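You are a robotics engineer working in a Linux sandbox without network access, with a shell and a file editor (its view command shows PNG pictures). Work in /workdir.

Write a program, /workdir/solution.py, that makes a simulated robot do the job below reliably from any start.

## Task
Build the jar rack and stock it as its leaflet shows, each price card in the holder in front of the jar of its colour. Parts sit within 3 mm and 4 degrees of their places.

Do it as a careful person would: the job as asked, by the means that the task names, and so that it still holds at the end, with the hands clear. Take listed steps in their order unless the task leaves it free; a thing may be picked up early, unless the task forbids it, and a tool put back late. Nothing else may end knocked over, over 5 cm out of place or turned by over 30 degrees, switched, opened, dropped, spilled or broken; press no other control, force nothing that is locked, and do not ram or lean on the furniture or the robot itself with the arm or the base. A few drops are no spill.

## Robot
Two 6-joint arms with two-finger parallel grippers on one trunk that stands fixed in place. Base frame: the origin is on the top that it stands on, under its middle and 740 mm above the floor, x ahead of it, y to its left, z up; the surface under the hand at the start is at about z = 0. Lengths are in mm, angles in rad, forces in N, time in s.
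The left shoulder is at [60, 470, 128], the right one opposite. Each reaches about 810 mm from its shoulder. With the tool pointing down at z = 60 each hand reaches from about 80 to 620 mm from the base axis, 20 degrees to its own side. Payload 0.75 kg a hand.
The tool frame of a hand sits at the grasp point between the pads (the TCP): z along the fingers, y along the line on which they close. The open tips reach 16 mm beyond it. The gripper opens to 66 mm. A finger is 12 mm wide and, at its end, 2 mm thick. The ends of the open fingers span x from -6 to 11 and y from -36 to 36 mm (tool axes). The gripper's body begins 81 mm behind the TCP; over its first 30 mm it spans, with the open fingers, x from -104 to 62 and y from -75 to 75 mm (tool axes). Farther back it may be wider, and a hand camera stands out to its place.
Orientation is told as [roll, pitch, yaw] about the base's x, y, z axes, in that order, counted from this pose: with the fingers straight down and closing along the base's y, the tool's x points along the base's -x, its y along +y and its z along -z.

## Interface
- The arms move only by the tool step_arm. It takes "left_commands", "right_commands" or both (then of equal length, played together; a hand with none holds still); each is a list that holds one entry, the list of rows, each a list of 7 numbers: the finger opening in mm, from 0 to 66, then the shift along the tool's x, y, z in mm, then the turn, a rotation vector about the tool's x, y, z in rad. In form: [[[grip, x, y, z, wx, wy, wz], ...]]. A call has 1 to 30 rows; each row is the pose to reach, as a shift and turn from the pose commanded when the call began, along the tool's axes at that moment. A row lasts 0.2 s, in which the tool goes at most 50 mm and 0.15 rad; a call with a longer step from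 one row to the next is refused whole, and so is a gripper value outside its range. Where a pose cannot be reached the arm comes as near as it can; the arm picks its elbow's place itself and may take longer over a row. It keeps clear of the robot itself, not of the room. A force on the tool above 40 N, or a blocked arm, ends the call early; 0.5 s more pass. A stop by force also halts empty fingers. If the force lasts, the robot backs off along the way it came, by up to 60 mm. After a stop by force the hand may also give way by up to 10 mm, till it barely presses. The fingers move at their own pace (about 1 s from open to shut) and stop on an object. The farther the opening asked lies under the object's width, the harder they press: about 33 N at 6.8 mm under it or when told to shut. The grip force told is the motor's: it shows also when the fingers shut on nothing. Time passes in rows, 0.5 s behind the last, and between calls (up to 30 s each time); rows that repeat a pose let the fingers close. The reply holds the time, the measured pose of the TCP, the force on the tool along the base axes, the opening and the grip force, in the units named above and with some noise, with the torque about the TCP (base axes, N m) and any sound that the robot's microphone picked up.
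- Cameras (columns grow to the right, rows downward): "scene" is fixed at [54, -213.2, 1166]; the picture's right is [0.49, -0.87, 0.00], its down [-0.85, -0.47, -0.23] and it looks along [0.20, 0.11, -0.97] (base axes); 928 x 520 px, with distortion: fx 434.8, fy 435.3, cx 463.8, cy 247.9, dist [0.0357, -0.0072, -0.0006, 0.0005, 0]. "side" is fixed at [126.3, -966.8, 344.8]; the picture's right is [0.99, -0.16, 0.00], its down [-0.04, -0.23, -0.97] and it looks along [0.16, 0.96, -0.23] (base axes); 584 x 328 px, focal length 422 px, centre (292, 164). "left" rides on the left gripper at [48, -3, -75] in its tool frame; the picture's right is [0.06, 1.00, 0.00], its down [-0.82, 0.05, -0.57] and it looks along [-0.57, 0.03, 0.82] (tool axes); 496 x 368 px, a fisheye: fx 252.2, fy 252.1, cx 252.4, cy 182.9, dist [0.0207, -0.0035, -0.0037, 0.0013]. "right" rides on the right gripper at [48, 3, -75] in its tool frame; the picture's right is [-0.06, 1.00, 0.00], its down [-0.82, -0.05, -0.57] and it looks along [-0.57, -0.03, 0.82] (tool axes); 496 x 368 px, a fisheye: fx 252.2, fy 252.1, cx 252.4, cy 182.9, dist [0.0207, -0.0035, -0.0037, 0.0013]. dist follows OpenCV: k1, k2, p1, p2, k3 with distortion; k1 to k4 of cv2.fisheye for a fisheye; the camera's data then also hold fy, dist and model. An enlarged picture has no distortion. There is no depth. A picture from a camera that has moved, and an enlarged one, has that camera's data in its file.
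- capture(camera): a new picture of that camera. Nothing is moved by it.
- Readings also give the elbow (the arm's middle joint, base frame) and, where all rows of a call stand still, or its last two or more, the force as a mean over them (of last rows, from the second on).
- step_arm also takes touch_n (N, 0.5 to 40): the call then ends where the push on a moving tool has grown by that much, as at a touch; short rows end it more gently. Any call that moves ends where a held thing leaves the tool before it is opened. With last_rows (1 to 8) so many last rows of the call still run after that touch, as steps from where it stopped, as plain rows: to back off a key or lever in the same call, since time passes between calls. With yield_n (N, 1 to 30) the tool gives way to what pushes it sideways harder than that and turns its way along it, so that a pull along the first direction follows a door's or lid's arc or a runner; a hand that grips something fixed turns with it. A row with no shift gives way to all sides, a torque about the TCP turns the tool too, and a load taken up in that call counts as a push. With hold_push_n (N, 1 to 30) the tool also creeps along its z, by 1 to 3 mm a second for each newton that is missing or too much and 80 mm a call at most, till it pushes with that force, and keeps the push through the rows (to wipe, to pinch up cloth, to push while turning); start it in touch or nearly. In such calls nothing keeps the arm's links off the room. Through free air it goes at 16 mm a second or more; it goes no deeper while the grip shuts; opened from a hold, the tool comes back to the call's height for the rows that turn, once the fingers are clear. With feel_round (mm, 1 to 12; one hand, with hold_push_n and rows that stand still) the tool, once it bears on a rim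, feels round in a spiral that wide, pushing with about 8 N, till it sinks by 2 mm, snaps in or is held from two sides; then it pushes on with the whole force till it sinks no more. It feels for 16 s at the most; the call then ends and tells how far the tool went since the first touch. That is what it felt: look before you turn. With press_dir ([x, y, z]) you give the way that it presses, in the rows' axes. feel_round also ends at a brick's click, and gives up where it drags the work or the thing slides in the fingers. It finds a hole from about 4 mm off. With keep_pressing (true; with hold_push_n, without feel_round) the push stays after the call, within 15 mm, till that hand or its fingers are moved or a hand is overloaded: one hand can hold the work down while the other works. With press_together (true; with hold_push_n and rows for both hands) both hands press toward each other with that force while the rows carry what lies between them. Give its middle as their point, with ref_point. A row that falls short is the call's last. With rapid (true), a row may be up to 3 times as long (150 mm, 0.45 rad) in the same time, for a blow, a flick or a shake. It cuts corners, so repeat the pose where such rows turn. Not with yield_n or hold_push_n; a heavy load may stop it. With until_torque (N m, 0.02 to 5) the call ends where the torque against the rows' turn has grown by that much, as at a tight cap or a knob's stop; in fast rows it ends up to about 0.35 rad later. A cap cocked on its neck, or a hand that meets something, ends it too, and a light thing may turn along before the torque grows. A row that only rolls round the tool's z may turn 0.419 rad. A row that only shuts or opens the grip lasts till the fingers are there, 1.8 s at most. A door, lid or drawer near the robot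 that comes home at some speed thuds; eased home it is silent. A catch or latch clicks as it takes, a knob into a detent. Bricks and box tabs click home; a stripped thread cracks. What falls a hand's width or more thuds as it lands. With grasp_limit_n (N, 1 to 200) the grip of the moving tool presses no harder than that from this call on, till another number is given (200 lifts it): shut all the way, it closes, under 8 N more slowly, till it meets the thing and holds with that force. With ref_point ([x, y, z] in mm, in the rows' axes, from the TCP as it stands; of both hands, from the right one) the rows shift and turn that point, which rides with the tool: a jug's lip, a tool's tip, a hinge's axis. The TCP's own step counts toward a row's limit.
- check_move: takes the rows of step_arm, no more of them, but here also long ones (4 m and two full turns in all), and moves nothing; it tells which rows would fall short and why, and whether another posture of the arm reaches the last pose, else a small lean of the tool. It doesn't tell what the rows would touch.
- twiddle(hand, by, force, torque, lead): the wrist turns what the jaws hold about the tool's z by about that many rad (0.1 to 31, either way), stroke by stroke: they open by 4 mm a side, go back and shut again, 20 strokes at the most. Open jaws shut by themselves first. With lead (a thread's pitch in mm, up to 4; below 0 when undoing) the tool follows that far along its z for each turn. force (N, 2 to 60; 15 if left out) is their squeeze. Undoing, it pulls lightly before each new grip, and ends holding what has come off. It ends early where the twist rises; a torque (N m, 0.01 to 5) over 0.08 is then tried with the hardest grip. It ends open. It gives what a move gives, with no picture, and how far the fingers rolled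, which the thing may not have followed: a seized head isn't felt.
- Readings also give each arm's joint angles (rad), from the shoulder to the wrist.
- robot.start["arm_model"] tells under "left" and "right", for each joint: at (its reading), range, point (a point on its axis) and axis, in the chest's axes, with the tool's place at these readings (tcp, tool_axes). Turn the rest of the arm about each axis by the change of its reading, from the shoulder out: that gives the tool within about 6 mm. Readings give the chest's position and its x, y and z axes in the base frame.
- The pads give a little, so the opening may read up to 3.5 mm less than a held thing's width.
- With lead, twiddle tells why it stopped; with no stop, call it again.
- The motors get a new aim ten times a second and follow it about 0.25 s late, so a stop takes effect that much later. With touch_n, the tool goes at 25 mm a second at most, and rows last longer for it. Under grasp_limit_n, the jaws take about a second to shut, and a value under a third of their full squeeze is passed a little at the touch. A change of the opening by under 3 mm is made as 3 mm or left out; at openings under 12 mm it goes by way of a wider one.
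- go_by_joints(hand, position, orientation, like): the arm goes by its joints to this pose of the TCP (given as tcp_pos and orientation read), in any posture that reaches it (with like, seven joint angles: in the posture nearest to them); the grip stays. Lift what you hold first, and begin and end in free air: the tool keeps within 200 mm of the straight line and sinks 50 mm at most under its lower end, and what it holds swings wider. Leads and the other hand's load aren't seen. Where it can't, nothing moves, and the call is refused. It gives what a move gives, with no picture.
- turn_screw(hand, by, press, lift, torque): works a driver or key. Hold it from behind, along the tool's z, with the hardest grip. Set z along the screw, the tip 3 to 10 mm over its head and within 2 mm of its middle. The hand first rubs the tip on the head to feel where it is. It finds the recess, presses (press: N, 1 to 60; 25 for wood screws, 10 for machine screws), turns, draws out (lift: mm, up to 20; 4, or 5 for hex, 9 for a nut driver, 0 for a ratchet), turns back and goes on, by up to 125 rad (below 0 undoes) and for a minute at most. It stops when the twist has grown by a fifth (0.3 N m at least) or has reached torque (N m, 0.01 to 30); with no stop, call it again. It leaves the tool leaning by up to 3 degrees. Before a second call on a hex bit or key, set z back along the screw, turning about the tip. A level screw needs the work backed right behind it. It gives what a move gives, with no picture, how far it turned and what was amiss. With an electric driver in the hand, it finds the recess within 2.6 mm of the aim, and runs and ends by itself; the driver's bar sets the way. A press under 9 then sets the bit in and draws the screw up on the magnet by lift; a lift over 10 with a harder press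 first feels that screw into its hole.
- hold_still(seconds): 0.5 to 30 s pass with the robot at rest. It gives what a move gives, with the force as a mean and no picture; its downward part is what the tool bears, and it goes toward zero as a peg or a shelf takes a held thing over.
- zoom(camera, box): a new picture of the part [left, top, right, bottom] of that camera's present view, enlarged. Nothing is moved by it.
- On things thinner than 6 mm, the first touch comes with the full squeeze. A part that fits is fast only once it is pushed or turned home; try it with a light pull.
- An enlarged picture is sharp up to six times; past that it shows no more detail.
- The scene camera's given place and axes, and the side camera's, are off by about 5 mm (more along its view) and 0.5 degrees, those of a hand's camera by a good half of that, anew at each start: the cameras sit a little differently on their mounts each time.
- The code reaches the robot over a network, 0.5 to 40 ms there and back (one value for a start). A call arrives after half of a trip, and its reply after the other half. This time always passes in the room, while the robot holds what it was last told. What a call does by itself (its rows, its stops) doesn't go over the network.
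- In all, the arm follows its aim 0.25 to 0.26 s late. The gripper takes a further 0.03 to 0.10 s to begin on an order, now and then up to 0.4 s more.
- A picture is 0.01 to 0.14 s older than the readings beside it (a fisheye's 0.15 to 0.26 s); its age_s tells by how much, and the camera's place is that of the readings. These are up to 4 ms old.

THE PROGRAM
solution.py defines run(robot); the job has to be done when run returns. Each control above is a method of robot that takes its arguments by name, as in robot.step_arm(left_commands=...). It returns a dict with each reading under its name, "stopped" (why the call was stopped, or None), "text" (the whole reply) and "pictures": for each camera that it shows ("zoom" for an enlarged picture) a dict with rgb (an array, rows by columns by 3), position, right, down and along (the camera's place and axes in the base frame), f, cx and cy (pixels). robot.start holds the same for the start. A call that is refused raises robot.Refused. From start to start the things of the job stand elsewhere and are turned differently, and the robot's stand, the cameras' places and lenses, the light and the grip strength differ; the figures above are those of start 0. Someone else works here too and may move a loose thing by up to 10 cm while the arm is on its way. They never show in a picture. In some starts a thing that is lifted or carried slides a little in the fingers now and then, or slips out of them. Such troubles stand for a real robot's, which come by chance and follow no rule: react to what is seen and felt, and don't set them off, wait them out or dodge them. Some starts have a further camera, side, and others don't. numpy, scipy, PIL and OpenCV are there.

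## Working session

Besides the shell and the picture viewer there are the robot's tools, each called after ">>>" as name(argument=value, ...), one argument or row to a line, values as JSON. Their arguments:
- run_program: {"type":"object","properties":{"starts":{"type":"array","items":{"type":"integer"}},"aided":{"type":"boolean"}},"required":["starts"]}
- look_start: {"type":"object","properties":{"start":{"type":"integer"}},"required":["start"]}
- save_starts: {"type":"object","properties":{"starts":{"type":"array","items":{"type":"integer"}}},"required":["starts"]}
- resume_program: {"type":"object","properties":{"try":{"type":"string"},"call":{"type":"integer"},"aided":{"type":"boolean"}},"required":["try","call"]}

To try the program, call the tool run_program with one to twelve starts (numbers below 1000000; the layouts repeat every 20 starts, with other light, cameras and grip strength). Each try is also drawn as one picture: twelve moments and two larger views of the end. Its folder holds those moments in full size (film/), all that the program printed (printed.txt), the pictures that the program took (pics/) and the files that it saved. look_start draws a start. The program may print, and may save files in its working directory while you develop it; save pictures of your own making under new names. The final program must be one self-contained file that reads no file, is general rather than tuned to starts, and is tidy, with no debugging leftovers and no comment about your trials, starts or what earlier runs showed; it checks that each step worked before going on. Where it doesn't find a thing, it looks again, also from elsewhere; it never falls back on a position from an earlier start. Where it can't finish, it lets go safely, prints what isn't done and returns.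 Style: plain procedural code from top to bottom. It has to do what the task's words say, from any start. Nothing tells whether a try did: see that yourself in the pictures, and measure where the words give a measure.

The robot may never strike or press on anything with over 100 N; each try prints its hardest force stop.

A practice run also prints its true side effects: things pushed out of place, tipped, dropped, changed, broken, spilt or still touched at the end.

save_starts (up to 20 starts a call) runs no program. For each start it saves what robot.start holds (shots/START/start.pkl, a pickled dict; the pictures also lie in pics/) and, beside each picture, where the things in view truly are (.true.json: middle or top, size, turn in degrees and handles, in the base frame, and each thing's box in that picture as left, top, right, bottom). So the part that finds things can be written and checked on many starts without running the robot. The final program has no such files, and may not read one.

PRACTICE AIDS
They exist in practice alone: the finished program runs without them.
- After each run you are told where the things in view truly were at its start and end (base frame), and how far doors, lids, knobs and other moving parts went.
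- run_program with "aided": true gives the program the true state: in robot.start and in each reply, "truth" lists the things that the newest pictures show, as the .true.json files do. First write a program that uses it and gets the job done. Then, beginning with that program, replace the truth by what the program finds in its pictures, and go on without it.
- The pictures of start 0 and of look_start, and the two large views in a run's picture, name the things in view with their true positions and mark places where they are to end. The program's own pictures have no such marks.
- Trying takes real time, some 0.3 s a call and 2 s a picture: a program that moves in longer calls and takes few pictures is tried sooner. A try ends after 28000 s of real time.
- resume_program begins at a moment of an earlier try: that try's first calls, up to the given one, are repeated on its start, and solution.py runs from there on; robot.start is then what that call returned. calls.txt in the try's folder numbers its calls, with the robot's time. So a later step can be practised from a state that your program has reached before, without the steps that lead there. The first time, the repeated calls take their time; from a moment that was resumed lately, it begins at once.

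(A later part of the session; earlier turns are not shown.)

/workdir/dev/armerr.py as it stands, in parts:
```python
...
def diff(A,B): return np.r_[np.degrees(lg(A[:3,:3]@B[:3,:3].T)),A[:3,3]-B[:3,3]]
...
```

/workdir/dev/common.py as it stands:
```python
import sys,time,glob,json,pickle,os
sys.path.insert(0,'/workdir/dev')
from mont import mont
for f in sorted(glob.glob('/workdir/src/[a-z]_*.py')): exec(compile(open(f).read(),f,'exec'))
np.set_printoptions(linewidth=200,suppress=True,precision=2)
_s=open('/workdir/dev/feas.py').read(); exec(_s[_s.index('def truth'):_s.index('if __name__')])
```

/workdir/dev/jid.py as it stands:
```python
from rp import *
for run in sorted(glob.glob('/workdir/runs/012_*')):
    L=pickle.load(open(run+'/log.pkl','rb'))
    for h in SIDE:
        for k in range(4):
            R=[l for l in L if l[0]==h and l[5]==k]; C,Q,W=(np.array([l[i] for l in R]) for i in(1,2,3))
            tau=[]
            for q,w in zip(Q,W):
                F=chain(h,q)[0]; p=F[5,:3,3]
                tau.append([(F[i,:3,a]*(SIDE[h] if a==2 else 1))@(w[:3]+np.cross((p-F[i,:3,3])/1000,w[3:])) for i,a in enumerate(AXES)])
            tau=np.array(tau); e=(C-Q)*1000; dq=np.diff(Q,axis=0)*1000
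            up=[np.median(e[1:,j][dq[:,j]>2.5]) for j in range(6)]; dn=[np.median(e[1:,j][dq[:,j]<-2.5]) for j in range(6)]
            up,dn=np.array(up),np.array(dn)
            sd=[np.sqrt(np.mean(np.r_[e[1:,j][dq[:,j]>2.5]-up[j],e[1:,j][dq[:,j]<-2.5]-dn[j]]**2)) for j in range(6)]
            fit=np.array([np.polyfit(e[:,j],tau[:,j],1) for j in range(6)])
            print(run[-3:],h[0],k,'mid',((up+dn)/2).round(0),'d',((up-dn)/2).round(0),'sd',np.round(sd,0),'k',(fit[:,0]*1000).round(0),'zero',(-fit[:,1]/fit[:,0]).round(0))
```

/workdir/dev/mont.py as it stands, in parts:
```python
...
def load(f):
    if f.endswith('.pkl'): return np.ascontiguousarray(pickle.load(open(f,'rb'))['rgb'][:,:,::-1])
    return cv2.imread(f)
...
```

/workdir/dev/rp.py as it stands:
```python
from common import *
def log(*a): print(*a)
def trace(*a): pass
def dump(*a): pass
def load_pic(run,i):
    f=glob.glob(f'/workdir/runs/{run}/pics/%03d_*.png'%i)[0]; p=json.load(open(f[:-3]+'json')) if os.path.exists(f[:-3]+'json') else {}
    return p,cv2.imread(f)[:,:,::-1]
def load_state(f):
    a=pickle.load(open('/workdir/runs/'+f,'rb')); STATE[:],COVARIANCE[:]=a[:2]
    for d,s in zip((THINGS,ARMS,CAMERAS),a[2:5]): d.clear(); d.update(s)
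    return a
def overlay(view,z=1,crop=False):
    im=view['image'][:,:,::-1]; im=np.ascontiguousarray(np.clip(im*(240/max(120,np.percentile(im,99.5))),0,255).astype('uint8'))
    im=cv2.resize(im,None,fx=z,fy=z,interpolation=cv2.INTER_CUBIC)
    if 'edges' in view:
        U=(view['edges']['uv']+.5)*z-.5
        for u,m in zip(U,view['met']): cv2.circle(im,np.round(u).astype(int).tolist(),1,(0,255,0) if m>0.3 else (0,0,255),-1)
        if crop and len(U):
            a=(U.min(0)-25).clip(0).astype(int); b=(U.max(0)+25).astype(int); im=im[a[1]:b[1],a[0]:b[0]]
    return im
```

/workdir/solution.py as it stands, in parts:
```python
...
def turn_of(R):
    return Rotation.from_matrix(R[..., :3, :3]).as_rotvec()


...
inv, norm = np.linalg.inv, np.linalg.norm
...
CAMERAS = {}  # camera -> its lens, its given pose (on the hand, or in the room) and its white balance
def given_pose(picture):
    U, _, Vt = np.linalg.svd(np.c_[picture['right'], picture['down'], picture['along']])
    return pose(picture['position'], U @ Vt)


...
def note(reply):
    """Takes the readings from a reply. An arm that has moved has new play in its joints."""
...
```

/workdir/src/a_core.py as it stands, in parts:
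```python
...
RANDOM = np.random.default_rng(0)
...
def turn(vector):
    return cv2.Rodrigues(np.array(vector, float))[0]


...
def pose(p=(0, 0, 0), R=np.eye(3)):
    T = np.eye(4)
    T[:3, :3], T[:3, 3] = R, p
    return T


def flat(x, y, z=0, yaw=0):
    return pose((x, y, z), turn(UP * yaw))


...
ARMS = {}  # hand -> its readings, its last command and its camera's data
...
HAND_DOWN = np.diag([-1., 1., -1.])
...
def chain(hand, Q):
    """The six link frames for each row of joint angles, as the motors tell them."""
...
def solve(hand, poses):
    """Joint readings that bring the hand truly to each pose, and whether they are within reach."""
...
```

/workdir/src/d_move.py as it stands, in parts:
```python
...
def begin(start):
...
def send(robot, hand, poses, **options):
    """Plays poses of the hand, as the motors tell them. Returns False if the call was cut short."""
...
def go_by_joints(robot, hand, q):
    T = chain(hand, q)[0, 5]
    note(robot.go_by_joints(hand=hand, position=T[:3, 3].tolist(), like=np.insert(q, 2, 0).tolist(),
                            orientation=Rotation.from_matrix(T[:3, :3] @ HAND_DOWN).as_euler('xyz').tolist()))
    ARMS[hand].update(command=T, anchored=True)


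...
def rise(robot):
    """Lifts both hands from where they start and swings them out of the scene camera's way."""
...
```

>>> run_program(
  starts=[2,21],
)

```text
start 2: the program ran to its end; ended at 340 s after 343 calls; force stops 0; side effects: none; picture: runs/012_start2/film.png
truly, at the start (base frame, mm): jar rack base middle [245.0, -20.0, 15.0], turned 157.0 degrees; stepped side panel middle [526.0, 247.0, 104.0], turned -97.0 degrees; stepped side panel middle [517.0, 178.0, 104.0], turned -97.0 degrees; jar shelf middle [326.0, 360.0, 9.0], turned 83.0 degrees; jar shelf middle [581.0, 339.0, 9.0], turned -3.0 degrees; rack sign middle [472.0, -17.0, 36.0], turned -80.0 degrees; red sweet jar middle [320.0, -335.0, 30.0], turned -95.0 degrees; red price card middle [419.0, -382.0, 25.0], turned -100.0 degrees; yellow sweet jar middle [198.0, -248.0, 30.0], turned -125.0 degrees; yellow price card middle [461.0, -389.0, 25.0], turned -100.0 degrees; green sweet jar middle [307.0, -202.0, 30.0], turned -110.0 degrees; green price card middle [442.0, -248.0, 25.0], turned -100.0 degrees; purple sweet jar middle [235.0, -433.0, 30.0], turned -71.0 degrees; purple price card middle [473.0, -322.0, 25.0], turned -100.0 degrees; pink sweet jar middle [312.0, -416.0, 30.0], turned -145.0 degrees; pink price card middle [430.0, -315.0, 25.0], turned -100.0 degrees
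truly, at the end (base frame, mm): jar rack base middle [245.0, -20.0, 15.0], turned 157.0 degrees; stepped side panel middle [526.0, 247.0, 104.0], turned -97.0 degrees; stepped side panel middle [517.0, 178.0, 104.0], turned -97.0 degrees; jar shelf middle [326.0, 360.0, 9.0], turned 83.0 degrees; jar shelf middle [581.0, 339.0, 9.0], turned -3.0 degrees; rack sign middle [472.0, -17.0, 36.0], turned -80.0 degrees; red sweet jar middle [320.0, -335.0, 30.0], turned -95.0 degrees; red price card middle [419.0, -382.0, 25.0], turned -100.0 degrees; yellow sweet jar middle [198.0, -248.0, 30.0], turned -125.0 degrees; yellow price card middle [461.0, -389.0, 25.0], turned -100.0 degrees; green sweet jar middle [307.0, -202.0, 30.0], turned -110.0 degrees; green price card middle [442.0, -248.0, 25.0], turned -100.0 degrees; purple sweet jar middle [235.0, -433.0, 30.0], turned -71.0 degrees; purple price card middle [473.0, -322.0, 25.0], turned -100.0 degrees; pink sweet jar middle [312.0, -416.0, 30.0], turned -145.0 degrees; pink price card middle [430.0, -315.0, 25.0], turned -100.0 degrees
('right', array([-0.36036522,  0.14042392,  1.01303686, -0.0044133 ,  1.81335673,
       -0.20864304]), array([ 0.81402132,  0.77935497,  0.27487457, -0.01351443,  1.61284038,
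       -0.54052829]), array([ 0.05, -0.12, -0.07, -3.8 , -4.1 , -1.5 ]), 340.0, -1) ('right', array([ 0.82019593,  0.43626992,  1.05553118, -0.02257423,  0.94393619,
       -0.51839774]), array([ 0.81382166,  0.47266848,  1.07063755, -0.01341433,  0.94492363,
       -0.53024865]), array([ 0.22, -0.1 ,  0.02,  1.  , -0.1 , -5.7 ]), 338.4, 3) time_s: 340.0
left_tcp_pos: [182.8, 710.9, 289.6]
left_orientation: [0.0, 0.018, 1.103]
left_contact_force: [0.4, 0.1, -0.1]
left_wrist_torque: [-0.02, 0.0, 0.02]
left_finger_gap: 66.0
left_grip_force: 0.1
left_joint angles: [-1.1, -0.264, 0.0, 1.646, 0.0, 1.777, 0.002]
left_elbow: [51.0, 451.1, 433.0]
right_tcp_pos: [477.8, -31.5, 269.7]
right_orientation: [-0.269, -0.396, 1.405]
right_contact_force: [-3.8, -4.1, -1.5]
right_wrist_torque: [0.05, -0.12, -0.07]
right_finger_gap: 66.0
right_grip_force: 0.1
right_joint angles: [0.813, 0.78, 0.0, 0.276, -0.014, 1.611, -0.541]
right_elbow: [234.0, -285.9, 299.9]
right hand out of reach, approached as far as the arm can: row 4 (row 4: the arm is stretched; short by 11.0 mm and 0.052 rad)
right joints allow a turn about the tool's z of: [3.491, -2.443]
chest position: [0.0, -0.0, 127.9]
chest axes: [[1.0, 0.0, 0.0], [0.0, 1.0, 0.0], [0.0, 0.0, 1.0]]

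start 21: the program ran to its end; ended at 346 s after 343 calls; force stops 0; side effects: none; picture: runs/012_start21/film.png
truly, at the start (base frame, mm): jar rack base middle [257.0, -76.0, 15.0], turned -174.0 degrees; stepped side panel middle [542.0, 226.0, 104.0], turned -120.0 degrees; stepped side panel middle [506.0, 165.0, 104.0], turned -120.0 degrees; jar shelf middle [133.0, 295.0, 9.0], turned 162.0 degrees; jar shelf middle [346.0, 224.0, 9.0], turned -95.0 degrees; rack sign middle [489.0, -82.0, 36.0], turned -103.0 degrees; red sweet jar middle [338.0, -371.0, 30.0], turned -147.0 degrees; red price card middle [462.0, -433.0, 25.0], turned -83.0 degrees; yellow sweet jar middle [152.0, -269.0, 30.0], turned -115.0 degrees; yellow price card middle [504.0, -428.0, 25.0], turned -83.0 degrees; green sweet jar middle [242.0, -255.0, 30.0], turned -108.0 degrees; green price card middle [446.0, -298.0, 25.0], turned -83.0 degrees; purple sweet jar middle [198.0, -459.0, 30.0], turned -178.0 degrees; purple price card middle [496.0, -360.0, 25.0], turned -83.0 degrees; pink sweet jar middle [326.0, -481.0, 30.0], turned -121.0 degrees; pink price card middle [454.0, -365.0, 25.0], turned -83.0 degrees
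truly, at the end (base frame, mm): jar rack base middle [257.0, -76.0, 15.0], turned -174.0 degrees; stepped side panel middle [542.0, 226.0, 104.0], turned -120.0 degrees; stepped side panel middle [506.0, 165.0, 104.0], turned -120.0 degrees; jar shelf middle [133.0, 295.0, 9.0], turned 162.0 degrees; jar shelf middle [346.0, 224.0, 9.0], turned -95.0 degrees; rack sign middle [489.0, -82.0, 36.0], turned -103.0 degrees; red sweet jar middle [338.0, -371.0, 30.0], turned -147.0 degrees; red price card middle [462.0, -433.0, 25.0], turned -83.0 degrees; yellow sweet jar middle [152.0, -269.0, 30.0], turned -115.0 degrees; yellow price card middle [504.0, -428.0, 25.0], turned -83.0 degrees; green sweet jar middle [242.0, -255.0, 30.0], turned -108.0 degrees; green price card middle [446.0, -298.0, 25.0], turned -83.0 degrees; purple sweet jar middle [198.0, -459.0, 30.0], turned -178.0 degrees; purple price card middle [496.0, -360.0, 25.0], turned -83.0 degrees; pink sweet jar middle [326.0, -481.0, 30.0], turned -121.0 degrees; pink price card middle [454.0, -365.0, 25.0], turned -83.0 degrees
('right', array([-0.35931833,  0.14027439,  1.01285216, -0.0050455 ,  1.81284718,
       -0.2064839 ]), array([ 0.81671616,  0.78671098,  0.25945829, -0.01723494,  1.61586426,
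       -0.53086891]), array([-0.04, -0.08, -0.05,  0.9 ,  1.5 ,  1.4 ]), 346.4, -1) ('right', array([ 0.82019593,  0.43626992,  1.05553118, -0.02257423,  0.94393619,
       -0.51839774]), array([ 0.81533439,  0.47164032,  1.07000211, -0.0162359 ,  0.94085171,
       -0.52200157]), array([ 0.3 , -0.13,  0.05,  0.8 ,  0.7 , -5.9 ]), 344.8, 3) time_s: 346.4
left_tcp_pos: [183.0, 710.3, 289.5]
left_orientation: [-0.004, 0.012, 1.1]
left_contact_force: [-0.6, 0.2, 0.5]
left_wrist_torque: [0.0, 0.01, -0.02]
left_finger_gap: 66.0
left_grip_force: 0.0
left_joint angles: [-1.1, -0.269, 0.0, 1.651, 0.003, 1.773, 0.0]
left_elbow: [50.0, 450.0, 433.1]
right_tcp_pos: [477.8, -30.2, 270.4]
right_orientation: [-0.271, -0.401, 1.398]
right_contact_force: [0.9, 1.5, 1.4]
right_wrist_torque: [-0.04, -0.08, -0.05]
right_finger_gap: 66.0
right_grip_force: 0.0
right_joint angles: [0.817, 0.789, 0.0, 0.257, -0.016, 1.616, -0.532]
right_elbow: [235.0, -284.0, 296.9]
right hand out of reach, approached as far as the arm can: row 4 (row 4: the arm is stretched; short by 11.0 mm and 0.035 rad)
right joints allow a turn about the tool's z of: [3.491, -2.443]
chest position: [-0.1, -0.0, 127.9]
chest axes: [[1.0, 0.0, 0.0], [0.0, 1.0, 0.0], [0.0, 0.0, 1.0]]
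```

```bash
cd /workdir; python3 dev/jid.py
```

```text
rt2 l 0 mid [ 3. -8. -9. -0. -0.  2.] d [2. 6. 5. 2. 3. 2.] sd [3. 3. 2. 2. 2. 3.] k [ -16.  -40. -103.  -25.  -81.   -2.] zero [  1.  -3. -10.  -1.  -2.   2.]
rt2 l 1 mid [ -1. -17.  -8.   1.   1.  -0.] d [ 3. 11.  4.  1.  2.  2.] sd [2. 2. 4. 2. 3. 2.] k [ -26.  -19. -206.  -15. -231.   -3.] zero [-1. -0. -8.  0. -1.  1.]
rt2 l 2 mid [ -0. -20.  -9.   1.   0.   0.] d [ 2. 13.  5.  1.  1.  2.] sd [2. 3. 6. 2. 4. 3.] k [ -16.   15. -224.   -9.   37.   -4.] zero [ -3. -25. -13.  -0.  14.  -1.]
rt2 l 3 mid [ -1. -21. -11.   3.  -0.  -5.] d [ 1. 15.  5.  0.  1.  1.] sd [1. 2. 3. 3. 3. 3.] k [ -50.  -34. -279.   -4.  -39.   -1.] zero [  2.   0. -11.   5.  -5.  -8.]
rt2 r 0 mid [ 2. -7. -8. -0.  0.  2.] d [1. 6. 7. 1. 3. 1.] sd [3. 3. 2. 2. 2. 4.] k [ -31.  -35. -202.  -17.    8.    2.] zero [ 3.  2. -8.  1. 14.  3.]
rt2 r 1 mid [ -1. -16. -10.   0.   1.  -1.] d [ 3. 13.  9.  2.  3.  2.] sd [2. 3. 5. 2. 4. 2.] k [ -38.   27. -263.   -7.    0.   -5.] zero [  0. -29. -10.   2. 946.  -0.]
rt2 r 2 mid [  0. -18. -13.  -1.   2.   1.] d [ 3. 13.  7.  3.  3.  2.] sd [1. 3. 5. 3. 4. 3.] k [ -34. -109. -145.  -14.  -46.   -4.] zero [ -1. -15. -15.   0.  -7.   1.]
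rt2 r 3 mid [  1. -21.  -8.  -0.  -3.   1.] d [ 3. 13.  7.  2.  1. -0.] sd [1. 3. 6. 3. 4. 4.] k [  -9.  -59. -198.   -9.  -61.   -1.] zero [  5. -15. -12.   1. -13.   1.]
t21 l 0 mid [ -0.  -6. -10.   1.   0.  -1.] d [1. 6. 7. 2. 2. 1.] sd [2. 2. 2. 2. 3. 3.] k [ -15.  -45. -220.  -20. -100.   -1.] zero [-1. -3. -9. -1. -1. -0.]
t21 l 1 mid [  0. -17.  -6.   0.  -0.   2.] d [ 2. 12.  5.  3.  2.  2.] sd [2. 2. 3. 2. 3. 2.] k [ -15.  -40. -228.  -15. -210.   -4.] zero [ -7. -12.  -7.  -3.  -2.   2.]
t21 l 2 mid [ -0. -19.  -8.   1.  -4.  -0.] d [ 2. 11.  1.  2.  1.  2.] sd [1. 6. 6. 3. 5. 2.] k [  -3.  -13. -103.  -12. -194.   -5.] zero [11.  5. -6.  2. -4.  0.]
t21 l 3 mid [ -0. -22.  -8.   0.  -3.  -3.] d [ 1. 15.  4.  1.  1.  0.] sd [1. 1. 5. 3. 4. 4.] k [ -67.  -19. -276.   -4. -171.   -4.] zero [ 1. 25. -7.  2. -3. -4.]
t21 r 0 mid [ 1. -8. -8. -0. -1.  1.] d [2. 7. 6. 3. 3. 2.] sd [2. 3. 2. 2. 2. 2.] k [ -23.  -45. -230.  -32.  -42.   -2.] zero [ 3. -3. -8.  1. -5. -2.]
t21 r 1 mid [  0. -17.  -8.   0.  -0.  -1.] d [ 2. 10.  4.  3.  2.  3.] sd [1. 2. 4. 2. 4. 3.] k [ -19.   31. -268.  -27. -162.   -2.] zero [ -1. -28.  -8.  -0.  -3.   1.]
t21 r 2 mid [  1. -19.  -9.   0.  -0.   1.] d [ 3. 11.  1.  3.  0.  3.] sd [2. 4. 4. 2. 3. 3.] k [-40. -85. -95. -22. -42.  -3.] zero [  1. -14. -10.   1.  -5.   1.]
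t21 r 3 mid [  1. -20.  -9.   0.  -4.   3.] d [ 3. 15.  4.  0.  2.  2.] sd [2. 2. 5. 4. 5. 4.] k [ -30.  -60. -235.  -12.   19.   -6.] zero [ -0. -14. -10.  -1.  28.   1.]
```

```bash
cd /workdir; cat > dev/t2.py <<'E'
from rp import *
np.set_printoptions(precision=0)
L=pickle.load(open('/workdir/runs/012_start2/log.pkl','rb'))
R=[l for l in L if l[0]=='right' and l[5]==1]; C,Q,W=(np.array([l[i] for l in R]) for i in(1,2,3))
for j in range(6):
    print('j',j+1); print(' dc',' '.join('%3.0f'%x for x in np.diff(C[:,j])*1000)); print(' dq',' '.join('%3.0f'%x for x in np.diff(Q[:,j])*1000)); print(' e ',' '.join('%3.0f'%x for x in (C-Q)[1:,j]*1000))
Q=np.array([l[2] for l in L])
for j in range(6): print(j,[round(abs(np.exp(2j*np.pi*Q[:,j]/s).mean()),2) for s in (2*np.pi/4096,2*np.pi/2048,2*np.pi/16384)])
E
cd dev; python3 t2.py
```

```text
j 1
 dc   4   6  -5  -5  -2  -4  -2  -5   4   4   2   5   5   3   6   4   4   6   4   4  -4  -4  -2   5   6  -3  -3   3   4  -5  -4  -4  -4  -4  -5  -5   3   4   3
 dq   1   7   1  -3  -3  -3  -2  -5  -1   1   3   7   3   7   4   2   6   5   6   5   0  -3  -4   0   5  -1  -0   0   0  -1  -1  -7  -5  -2  -9  -1   0  -1   3
 e    4   3  -2  -5  -4  -5  -4  -4   1   3   3   1   4  -0   1   4   2   3   1   0  -4  -5  -3   2   2  -1  -4  -1   3  -1  -5  -2  -1  -3   0  -5  -1   3   3
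j 2
 dc  10  10   6   6  -5  10  -3 -12  11  -4  -7  -9  -5  -3  -9  -3  -4  -5  -6 -11   7   6   4   5   8  10   8   3   6   6 -10  -6  -7  -5  -6 -10  -7  -4  -8
 dq  14   8   4  11  -1  -1   1  -0  -1   0   0   0  -5  -4  -6  -3  -7  -4  -8  -7  -1  -0  -0   0   3   7  10   0   9   5   1   0  -1  -3  -4 -13  -7  -6  -2
 e  -10  -8  -5 -10 -14  -4  -8 -20  -8 -12 -19 -29 -29 -28 -31 -31 -29 -30 -28 -32 -24 -18 -14  -9  -3   0  -2   1  -2  -1 -12 -19 -25 -27 -29 -26 -26 -24 -30
j 3
 dc  -6  -9 -10 -11  11   8   4 -11  -5   6   7   8   6   8   6   8  10  10  10  -7  -7  -4  -5  -9  -9  -3  -9  -6  -9  -8  10  10   6   7   8  12   6  12  10
 dq -11  -5  -4 -16   1  11   4   1  -2  -0   0  -1   5  11   6   4  14   7  11  -1   1  -2  -1  -8 -11  -1  -9  -1 -16  -9  -2   5   1   9   5  18   8  15   1
 e   -6 -10 -17 -12  -1  -5  -5 -18 -21 -15  -8   1   2  -2  -1   2  -1   2   1  -5 -13 -16 -21 -21 -19 -22 -22 -27 -21 -20  -8  -4   1  -1   2  -4  -6  -9   0
j 4
 dc  -7 -11  -9   6  11   4  -5 -11  -4  -8   9   3  12  11   8   7  10   6   7   9  -5 -11  -7  -8  -5  -8  -6  11  10   8   6 -12  -3   3  10   6   8   7  -7
 dq   0 -10 -12  -0  17   1   0 -14  -1 -11   5  -0  20   5   5  16   7   5   8   7  -1 -12   0 -11  -4  -5  -6   0  15   7   5  -8  -3  -1   9   4   4  12  -6
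 e   -4  -5  -1   5  -1   2  -3  -0  -3  -1   3   6  -2   3   7  -2   2   3   2   4   0   1  -6  -2  -3  -6  -5   5   0   2   2  -2  -3   1   2   4   8   2   0
j 5
 dc  -6  -6 -12  -9   9 -10  10   7  12 -11  -9  -7   4   4  -9   6   4   4  10  -6 -10  -5   8  -8   4   9   7   4  11  10   7  10  11   9 -11  -8  -9  -7 -11
 dq  -3  -9 -18  -5   3 -10   5  11   5  -2 -11   0  -2   2  -4   3   5   2   7   3 -13  -5  -1  -1   1   4  10   0  15  11   5  13  11   9  -1 -14  -8 -11  -1
 e  -10  -7  -0  -4   1   2   7   3  10   0   3  -5   1   3  -2   0  -1   0   4  -5  -2  -2   7   0   3   8   6   9   5   4   6   3   4   4  -6  -0  -1   3  -8
j 6
 dc   5   6   4  -6 -11  -4  -9  -8  -9  -5   7   8   6  -7 -11  -9  11   6   6   9   5   3   6  11  12   7  11  11  -4  -9  -6 -11  -8 -12  -9  11   7  11   4
 dq   1   5   6  -5  -9  -3 -13  -8 -10  -3   5   6   5   1 -10 -10   7   4   7   8   4   2   6  11  15   4  10  17  -1 -10  -2 -19  -6 -10 -16  13   7  11   2
 e    1   2  -0  -2  -4  -6  -1  -1   1  -2  -0   2   3  -5  -6  -5  -0   1   0   1   2   3   2   3  -1   2   3  -3  -5  -4  -8  -1  -3  -4   2   1   0   0   3
0 [np.float64(0.04), np.float64(0.1), np.float64(0.04)]
1 [np.float64(0.1), np.float64(0.07), np.float64(0.03)]
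2 [np.float64(0.09), np.float64(0.04), np.float64(0.04)]
3 [np.float64(0.06), np.float64(0.08), np.float64(0.04)]
4 [np.float64(0.07), np.float64(0.04), np.float64(0.09)]
5 [np.float64(0.04), np.float64(0.06), np.float64(0.0)]
```

```bash
cd /workdir; cat src/a_core.py src/b_see.py src/c_plan.py src/d_move.py > solution.py; cat >> solution.py <<'E'
import pickle, traceback
LOG=[]
def trace_move(hand,reply,count): LOG.append((hand,solve(hand,ARMS[hand]['command'])[0][0],solve(hand,ARMS[hand]['read'])[0][0],np.r_[reply[hand+'_wrist_torque'],reply[hand+'_contact_force']],reply['time_s'],TAG[0]))
TAG=[0]
def run(robot):
    begin(robot.start); rise(robot)
    hand='right'; s=1
    for k,(r,z,tilt) in enumerate(((350,230,0),(520,200,0.2))):
        T=flat(60,-470*s,0,s*0.85)@pose((r,0,z),turn((0,-tilt,0))@turn((0,0,0.5))@HAND_DOWN)
        TAG[0]=-1; q0=solve(hand,T)[0][0]; go_by_joints(robot,hand,q0)
        D=np.array([4,14,10,6,7,6])*1e-3
        modes={'step1':[-1,-1,-1,0,0],'step2':[-2.5,-2.5,-2.5,0,0],'step4':[-4,-4,-4,0,0],'ramp':[-4,-4,-4,-3,-2,-1,0,0],'slow':[-4,-4,-4,-3.5,-3,-2.5,-2,-1.5,-1,-.5,0,0],
               'dith':[2,2,-1.7,-1.7,1.4,1.4,-1.15,-1.15,.9,.9,-.7,-.7,.5,.5,-.3,-.3,0],'dith1':[2.5,-2.2,1.9,-1.7,1.5,-1.3,1.15,-1,.85,-.7,.6,-.5,.4,-.3,.2,0]}
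        for m,seq in modes.items():
            if 'dith' not in m and m!='step1': seq=[x-(1.0 if x<0 else 0) for x in seq]
            if m=='step1': seq=[-2.3,-2.3,-2.3,0,0]
            for i in range(10):
                TAG[0]=(k,m); q=q0+RANDOM.normal(0,0.003,6)
                send(robot,hand,chain(hand,q+np.array(seq)[:,None]*D)[:,5])
    pickle.dump(LOG,open('log.pkl','wb'))
E
cat > dev/t2.py <<'E'
from rp import *
np.set_printoptions(precision=1)
for run in sorted(glob.glob('/workdir/runs/013*')):
  L=pickle.load(open(run+'/log.pkl','rb'))
  for tag in dict.fromkeys(l[5] for l in L):
    if not isinstance(tag,tuple): continue
    R=[l for l in L if l[5]==tag]; C,Q=(np.array([l[i] for l in R]) for i in(1,2)); e=(C-Q)*1000
    P=chain('right',C)[:,5,:3,3]-chain('right',Q)[:,5,:3,3]
    print(tag,'mean',e.mean(0),'sd',e.std(0),'xyz sd',P.std(0))
E
```

```text
(no output)
```

>>> run_program(
  starts=[2],
)

```text
start 2: the program crashed; ended at 46 s after 26 calls; force stops 0; side effects: none; picture: runs/013_start2/film.png
truly, at the start (base frame, mm): jar rack base middle [245.0, -20.0, 15.0], turned 157.0 degrees; stepped side panel middle [526.0, 247.0, 104.0], turned -97.0 degrees; stepped side panel middle [517.0, 178.0, 104.0], turned -97.0 degrees; jar shelf middle [326.0, 360.0, 9.0], turned 83.0 degrees; jar shelf middle [581.0, 339.0, 9.0], turned -3.0 degrees; rack sign middle [472.0, -17.0, 36.0], turned -80.0 degrees; red sweet jar middle [320.0, -335.0, 30.0], turned -95.0 degrees; red price card middle [419.0, -382.0, 25.0], turned -100.0 degrees; yellow sweet jar middle [198.0, -248.0, 30.0], turned -125.0 degrees; yellow price card middle [461.0, -389.0, 25.0], turned -100.0 degrees; green sweet jar middle [307.0, -202.0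, 30.0], turned -110.0 degrees; green price card middle [442.0, -248.0, 25.0], turned -100.0 degrees; purple sweet jar middle [235.0, -433.0, 30.0], turned -71.0 degrees; purple price card middle [473.0, -322.0, 25.0], turned -100.0 degrees; pink sweet jar middle [312.0, -416.0, 30.0], turned -145.0 degrees; pink price card middle [430.0, -315.0, 25.0], turned -100.0 degrees
truly, at the end (base frame, mm): jar rack base middle [245.0, -20.0, 15.0], turned 157.0 degrees; stepped side panel middle [526.0, 247.0, 104.0], turned -97.0 degrees; stepped side panel middle [517.0, 178.0, 104.0], turned -97.0 degrees; jar shelf middle [326.0, 360.0, 9.0], turned 83.0 degrees; jar shelf middle [581.0, 339.0, 9.0], turned -3.0 degrees; rack sign middle [472.0, -17.0, 36.0], turned -80.0 degrees; red sweet jar middle [320.0, -335.0, 30.0], turned -95.0 degrees; red price card middle [419.0, -382.0, 25.0], turned -100.0 degrees; yellow sweet jar middle [198.0, -248.0, 30.0], turned -125.0 degrees; yellow price card middle [461.0, -389.0, 25.0], turned -100.0 degrees; green sweet jar middle [307.0, -202.0, 30.0], turned -110.0 degrees; green price card middle [442.0, -248.0, 25.0], turned -100.0 degrees; purple sweet jar middle [235.0, -433.0, 30.0], turned -71.0 degrees; purple price card middle [473.0, -322.0, 25.0], turned -100.0 degrees; pink sweet jar middle [312.0, -416.0, 30.0], turned -145.0 degrees; pink price card middle [430.0, -315.0, 25.0], turned -100.0 degrees
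Traceback (most recent call last):
  File "solution.py", line 1059, in run
    send(robot,hand,chain(hand,q+np.array(seq)[:,None]*D)[:,5])
    ~~~~^^^^^^^^^^^^^^^^^^^^^^^^^^^^^^^^^^^^^^^^^^^^^^^^^^^^^^^
  File "solution.py", line 954, in send
    reply = note(robot.step_arm(**{hand + '_commands': [rows + rows[-1:]]}, **options))
                 ~~~~~~~~~~~~~~^^^^^^^^^^^^^^^^^^^^^^^^^^^^^^^^^^^^^^^^^^^^^^^^^^^^^^^
Refused: row 1 steps farther than a row can; nothing moved
```

```bash
cd /workdir/dev; python3 t2.py
```

```text
Traceback (most recent call last):
  File "/workdir/dev/t2.py", line 4, in <module>
    L=pickle.load(open(run+'/log.pkl','rb'))
                  ~~~~^^^^^^^^^^^^^^^^^^^^^
FileNotFoundError: [Errno 2] No such file or directory: '/workdir/runs/013_start2/log.pkl'
```

```bash
cd /workdir; sed -i "s/'step4':\[-4,-4,-4,0,0\],'ramp':\[-4,-4,-4,-3,-2,-1,0,0\],'slow':\[-4,-4,-4,-3.5,/'ramp':[-1.5,-4,-4,-4,-3,-2,-1,0,0],'slow':[-1.5,-4,-4,-4,-3.5,/; s/'step2':\[-2.5,-2.5,-2.5,0,0\]/'step2':[-2,-2,-2,0,0]/; s/'dith':\[2,2,-1.7,-1.7,1.4,1.4,/'dith':[1.6,1.6,-1.5,-1.5,1.3,1.3,/; s/'dith1':\[2.5,-2.2,1.9,-1.7,1.5,/'dith1':[1.6,-1.5,1.5,-1.5,1.4,/" solution.py; sed -i 's/013\*/014*/' dev/t2.py; tail -15 solution.py | head -8
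```

```text
    begin(robot.start); rise(robot)
    hand='right'; s=1
    for k,(r,z,tilt) in enumerate(((350,230,0),(520,200,0.2))):
        T=flat(60,-470*s,0,s*0.85)@pose((r,0,z),turn((0,-tilt,0))@turn((0,0,0.5))@HAND_DOWN)
        TAG[0]=-1; q0=solve(hand,T)[0][0]; go_by_joints(robot,hand,q0)
        D=np.array([4,14,10,6,7,6])*1e-3
        modes={'step1':[-1,-1,-1,0,0],'step2':[-2,-2,-2,0,0],'ramp':[-1.5,-4,-4,-4,-3,-2,-1,0,0],'slow':[-1.5,-4,-4,-4,-3.5,-3,-2.5,-2,-1.5,-1,-.5,0,0],
               'dith':[1.6,1.6,-1.5,-1.5,1.3,1.3,-1.15,-1.15,.9,.9,-.7,-.7,.5,.5,-.3,-.3,0],'dith1':[1.6,-1.5,1.5,-1.5,1.4,-1.3,1.15,-1,.85,-.7,.6,-.5,.4,-.3,.2,0]}
```

>>> run_program(
  starts=[2],
)

```text
start 2: the program ran to its end; ended at 357 s after 126 calls; force stops 0; side effects: none; picture: runs/014_start2/film.png
truly, at the start (base frame, mm): jar rack base middle [245.0, -20.0, 15.0], turned 157.0 degrees; stepped side panel middle [526.0, 247.0, 104.0], turned -97.0 degrees; stepped side panel middle [517.0, 178.0, 104.0], turned -97.0 degrees; jar shelf middle [326.0, 360.0, 9.0], turned 83.0 degrees; jar shelf middle [581.0, 339.0, 9.0], turned -3.0 degrees; rack sign middle [472.0, -17.0, 36.0], turned -80.0 degrees; red sweet jar middle [320.0, -335.0, 30.0], turned -95.0 degrees; red price card middle [419.0, -382.0, 25.0], turned -100.0 degrees; yellow sweet jar middle [198.0, -248.0, 30.0], turned -125.0 degrees; yellow price card middle [461.0, -389.0, 25.0], turned -100.0 degrees; green sweet jar middle [307.0, -202.0, 30.0], turned -110.0 degrees; green price card middle [442.0, -248.0, 25.0], turned -100.0 degrees; purple sweet jar middle [235.0, -433.0, 30.0], turned -71.0 degrees; purple price card middle [473.0, -322.0, 25.0], turned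 -100.0 degrees; pink sweet jar middle [312.0, -416.0, 30.0], turned -145.0 degrees; pink price card middle [430.0, -315.0, 25.0], turned -100.0 degrees
truly, at the end (base frame, mm): jar rack base middle [245.0, -20.0, 15.0], turned 157.0 degrees; stepped side panel middle [526.0, 247.0, 104.0], turned -97.0 degrees; stepped side panel middle [517.0, 178.0, 104.0], turned -97.0 degrees; jar shelf middle [326.0, 360.0, 9.0], turned 83.0 degrees; jar shelf middle [581.0, 339.0, 9.0], turned -3.0 degrees; rack sign middle [472.0, -17.0, 36.0], turned -80.0 degrees; red sweet jar middle [320.0, -335.0, 30.0], turned -95.0 degrees; red price card middle [419.0, -382.0, 25.0], turned -100.0 degrees; yellow sweet jar middle [198.0, -248.0, 30.0], turned -125.0 degrees; yellow price card middle [461.0, -389.0, 25.0], turned -100.0 degrees; green sweet jar middle [307.0, -202.0, 30.0], turned -110.0 degrees; green price card middle [442.0, -248.0, 25.0], turned -100.0 degrees; purple sweet jar middle [235.0, -433.0, 30.0], turned -71.0 degrees; purple price card middle [473.0, -322.0, 25.0], turned -100.0 degrees; pink sweet jar middle [312.0, -416.0, 30.0], turned -145.0 degrees; pink price card middle [430.0, -315.0, 25.0], turned -100.0 degrees
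```

```bash
cd /workdir/dev; python3 t2.py
```

```text
(0, 'step1') mean [ 2.8 -4.1  1.8  3.1  0.4  1.4] sd [2.6 3.3 6.2 2.1 3.9 2.9] xyz sd [0.8 1.  1. ]
(0, 'step2') mean [ 1.2 -1.9 -3.5  1.3  2.5  0.8] sd [1.8 2.4 2.8 1.4 1.5 1.8] xyz sd [0.6 0.6 0.7]
(0, 'ramp') mean [ 3.2 -2.3 -2.3  3.   3.3  3.1] sd [1.5 2.6 3.5 1.2 2.3 3.3] xyz sd [0.6 0.3 1. ]
(0, 'slow') mean [ 2.7 -3.   0.8  1.2  0.3  2.1] sd [1.9 2.  3.  1.6 3.  2.9] xyz sd [0.4 0.5 0.5]
(0, 'dith') mean [ -0.5 -12.1  -6.7   1.1  -0.3  -1.9] sd [1.5 2.7 3.5 1.1 2.  2.1] xyz sd [0.5 0.8 0.6]
(0, 'dith1') mean [ -0.4 -12.6  -8.2   0.2  -1.   -1.5] sd [1.2 1.5 2.8 1.7 1.3 2.2] xyz sd [0.3 0.6 0.5]
(1, 'step1') mean [ 1.3 -5.5 -3.6  2.5  0.4  0.2] sd [2.  2.7 4.6 2.2 3.  2.4] xyz sd [0.7 0.7 0.7]
(1, 'step2') mean [ 0.2 -6.7 -1.1  4.2  2.6 -0.4] sd [2.  3.4 8.3 2.  6.4 3.1] xyz sd [0.8 0.7 1.3]
(1, 'ramp') mean [ 2.7 -6.7 -0.3  1.7  0.7  2.7] sd [1.4 3.9 6.7 3.  4.  2.7] xyz sd [0.8 0.7 0.9]
(1, 'slow') mean [ 2.  -6.8 -2.5  2.8  1.7  2.1] sd [1.9 3.3 4.2 3.2 3.7 2.9] xyz sd [0.6 0.7 0.9]
(1, 'dith') mean [ -0.9 -21.4  -6.2   1.3   0.8  -1.2] sd [1.4 4.  6.4 1.6 2.  2.3] xyz sd [0.8 1.1 1.3]
(1, 'dith1') mean [ -1.3 -21.3  -7.1   0.2   0.8   0.5] sd [1.1 2.  3.8 0.5 3.5 2.1] xyz sd [0.5 0.4 1.9]
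```

```bash
cd /workdir; python3 - <<'E'
s=open('solution.py').read()
s=s.replace("solve(hand,ARMS[hand]['read'])[0][0],np.r_","ARMS[hand]['q'],np.r_").replace("reply['time_s'],TAG[0]))","reply['time_s'],TAG[0],ARMS[hand]['read']))")
s=s.replace("    hand='right'; s=1\n","""    hand='right'; s=1
    np.set_printoptions(precision=1,suppress=True,linewidth=200)
    for i in range(6):
        r=note(robot.hold_still(seconds=0.5)); A=ARMS[hand]; d=inv(chain(hand,A['q'])[0,5])@A['read']
        p=robot.capture(camera=hand)['pictures'][hand]; c=inv(chain(hand,A['q'])[0,5])@given_pose(p)@inv(CAMERAS[hand]['mount'])
        print(A['q']*1000,r['right_tcp_pos'],r['right_orientation'],turn_of(d)*1000,d[:3,3],turn_of(c)*1000,c[:3,3],file=open('o.txt','a'))
    print(p['position'],p['along'],file=open('o.txt','a'))
""")
open('solution.py','w').write(s)
E
sed -i 's/014\*/015*/' dev/t2.py
```

```text
(no output)
```

>>> run_program(
  starts=[2],
)

```text
start 2: the program ran to its end; ended at 364 s after 138 calls; force stops 0; side effects: none; picture: runs/015_start2/film.png
truly, at the start (base frame, mm): jar rack base middle [245.0, -20.0, 15.0], turned 157.0 degrees; stepped side panel middle [526.0, 247.0, 104.0], turned -97.0 degrees; stepped side panel middle [517.0, 178.0, 104.0], turned -97.0 degrees; jar shelf middle [326.0, 360.0, 9.0], turned 83.0 degrees; jar shelf middle [581.0, 339.0, 9.0], turned -3.0 degrees; rack sign middle [472.0, -17.0, 36.0], turned -80.0 degrees; red sweet jar middle [320.0, -335.0, 30.0], turned -95.0 degrees; red price card middle [419.0, -382.0, 25.0], turned -100.0 degrees; yellow sweet jar middle [198.0, -248.0, 30.0], turned -125.0 degrees; yellow price card middle [461.0, -389.0, 25.0], turned -100.0 degrees; green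 sweet jar middle [307.0, -202.0, 30.0], turned -110.0 degrees; green price card middle [442.0, -248.0, 25.0], turned -100.0 degrees; purple sweet jar middle [235.0, -433.0, 30.0], turned -71.0 degrees; purple price card middle [473.0, -322.0, 25.0], turned -100.0 degrees; pink sweet jar middle [312.0, -416.0, 30.0], turned -145.0 degrees; pink price card middle [430.0, -315.0, 25.0], turned -100.0 degrees
truly, at the end (base frame, mm): jar rack base middle [245.0, -20.0, 15.0], turned 157.0 degrees; stepped side panel middle [526.0, 247.0, 104.0], turned -97.0 degrees; stepped side panel middle [517.0, 178.0, 104.0], turned -97.0 degrees; jar shelf middle [326.0, 360.0, 9.0], turned 83.0 degrees; jar shelf middle [581.0, 339.0, 9.0], turned -3.0 degrees; rack sign middle [472.0, -17.0, 36.0], turned -80.0 degrees; red sweet jar middle [320.0, -335.0, 30.0], turned -95.0 degrees; red price card middle [419.0, -382.0, 25.0], turned -100.0 degrees; yellow sweet jar middle [198.0, -248.0, 30.0], turned -125.0 degrees; yellow price card middle [461.0, -389.0, 25.0], turned -100.0 degrees; green sweet jar middle [307.0, -202.0, 30.0], turned -110.0 degrees; green price card middle [442.0, -248.0, 25.0], turned -100.0 degrees; purple sweet jar middle [235.0, -433.0, 30.0], turned -71.0 degrees; purple price card middle [473.0, -322.0, 25.0], turned -100.0 degrees; pink sweet jar middle [312.0, -416.0, 30.0], turned -145.0 degrees; pink price card middle [430.0, -315.0, 25.0], turned -100.0 degrees
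```

```bash
cd /workdir/dev; python3 t2.py; cat ../runs/015*/o.txt; python3 - <<'E'
from rp import *
L=pickle.load(open(glob.glob('/workdir/runs/015*/log.pkl')[0],'rb'))
D=np.array([inv(chain(l[0],l[2])[0,5])@l[6] for l in L]); print(turn_of(D).mean(0)*1000,turn_of(D).std(0)*1000,D[:,:3,3].mean(0),D[:,:3,3].std(0))
E
```

```text
(0, 'step1') mean [ 3.2 -5.3  2.1  1.3  0.4  1.7] sd [3.3 3.  4.9 1.8 1.9 4.1] xyz sd [1.  1.1 0.7]
(0, 'step2') mean [ 0.8 -2.7 -1.4  1.7  2.8 -0. ] sd [1.6 2.8 3.1 1.5 3.  2. ] xyz sd [0.7 0.6 0.6]
(0, 'ramp') mean [ 3.2 -5.4  2.4  3.1  0.   2.7] sd [1.7 1.8 3.6 1.3 2.6 1.6] xyz sd [0.5 0.6 0.7]
(0, 'slow') mean [ 2.7 -5.4  3.   2.2 -0.8  1.9] sd [2.1 2.9 4.7 2.1 3.3 2.9] xyz sd [0.7 0.7 1. ]
(0, 'dith') mean [ -0.8 -13.5  -5.4   1.8  -2.8  -0.7] sd [1.9 2.4 3.4 1.  1.5 2.9] xyz sd [0.8 1.  0.7]
(0, 'dith1') mean [ -0.3 -13.8  -6.6   1.4  -2.3  -1. ] sd [1.2 1.5 3.1 1.2 2.5 1.6] xyz sd [0.4 0.5 0.8]
(1, 'step1') mean [ 0.3 -6.1 -4.2  3.   0.2  0.9] sd [1.  3.5 4.7 2.  4.  2.6] xyz sd [0.4 0.5 1.1]
(1, 'step2') mean [  0.2 -10.7   2.9   3.9  -1.3   0.3] sd [2.  4.7 8.8 1.8 6.3 2.9] xyz sd [0.6 1.  2.3]
(1, 'ramp') mean [ 3.3 -8.5  0.6  2.2  0.1  3.7] sd [2.  3.9 7.2 2.4 4.8 2.5] xyz sd [1.  0.7 1. ]
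(1, 'slow') mean [ 1.  -8.4 -2.5  2.1  2.   0.6] sd [1.8 3.1 5.8 2.  4.  2.5] xyz sd [0.8 1.  1. ]
(1, 'dith') mean [ -0.8 -23.3  -2.    1.8  -0.7   0.8] sd [2.2 3.6 6.2 1.5 3.9 2.1] xyz sd [1.  1.2 1. ]
(1, 'dith1') mean [ -1.7 -23.1  -2.7   0.7  -2.1   0.5] sd [1.  2.2 3.  0.9 2.  1.5] xyz sd [0.7 0.5 1.6]
[-1094.  -237.  1534.     0.  1866.     5.] [184.4, -712.0, 315.0] [-0.002, 0.019, -1.101] [ 1.9 -2.4  2. ] [ 0.3 -0.5  0.1] [ 0.9 -0.7  3.1] [ 1.6 -0.1 -0. ]
[-1096.  -237.  1534.     0.  1866.     5.] [184.3, -711.9, 314.9] [-0.002, 0.019, -1.101] [ 1.9 -2.4  0. ] [ 0.5 -0.   0.2] [ 1.  -0.6  1.1] [1.7 0.4 0.1]
[-1096.  -237.  1534.    -2.  1866.     5.] [184.3, -711.9, 314.9] [-0.002, 0.019, -1.101] [-0.  -2.4 -0.6] [0.5 0.3 0.2] [-0.9 -0.6  0.7] [1.8 0.8 0.2]
[-1096.  -237.  1534.    -2.  1866.     5.] [184.2, -711.8, 314.8] [-0.002, 0.019, -1.103] [-0.1 -2.4  1.4] [0.6 0.3 0.3] [-0.8 -0.6  0.7] [1.8 0.7 0.2]
[-1096.  -237.  1536.    -2.  1866.     5.] [184.2, -711.8, 314.8] [-0.002, 0.019, -1.103] [-0.1 -4.4  1.4] [ 0.4  0.3 -0.3] [-0.8 -2.6  0.8] [ 1.7  0.7 -0.4]
[-1096.  -239.  1536.    -2.  1864.     5.] [184.1, -711.7, 314.7] [-0.002, 0.019, -1.103] [-0.1 -0.4  1.4] [0.5 0.3 0.3] [-0.7  1.4  0.9] [1.7 0.6 0.2]
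[ 166.6 -668.7  390.7] [ 0.2 -0.5 -0.8]
[-0.   -0.78  0.6 ] [0.9  1.13 0.94] [ 0.28  0.21 -0.21] [0.24 0.29 0.38]
```

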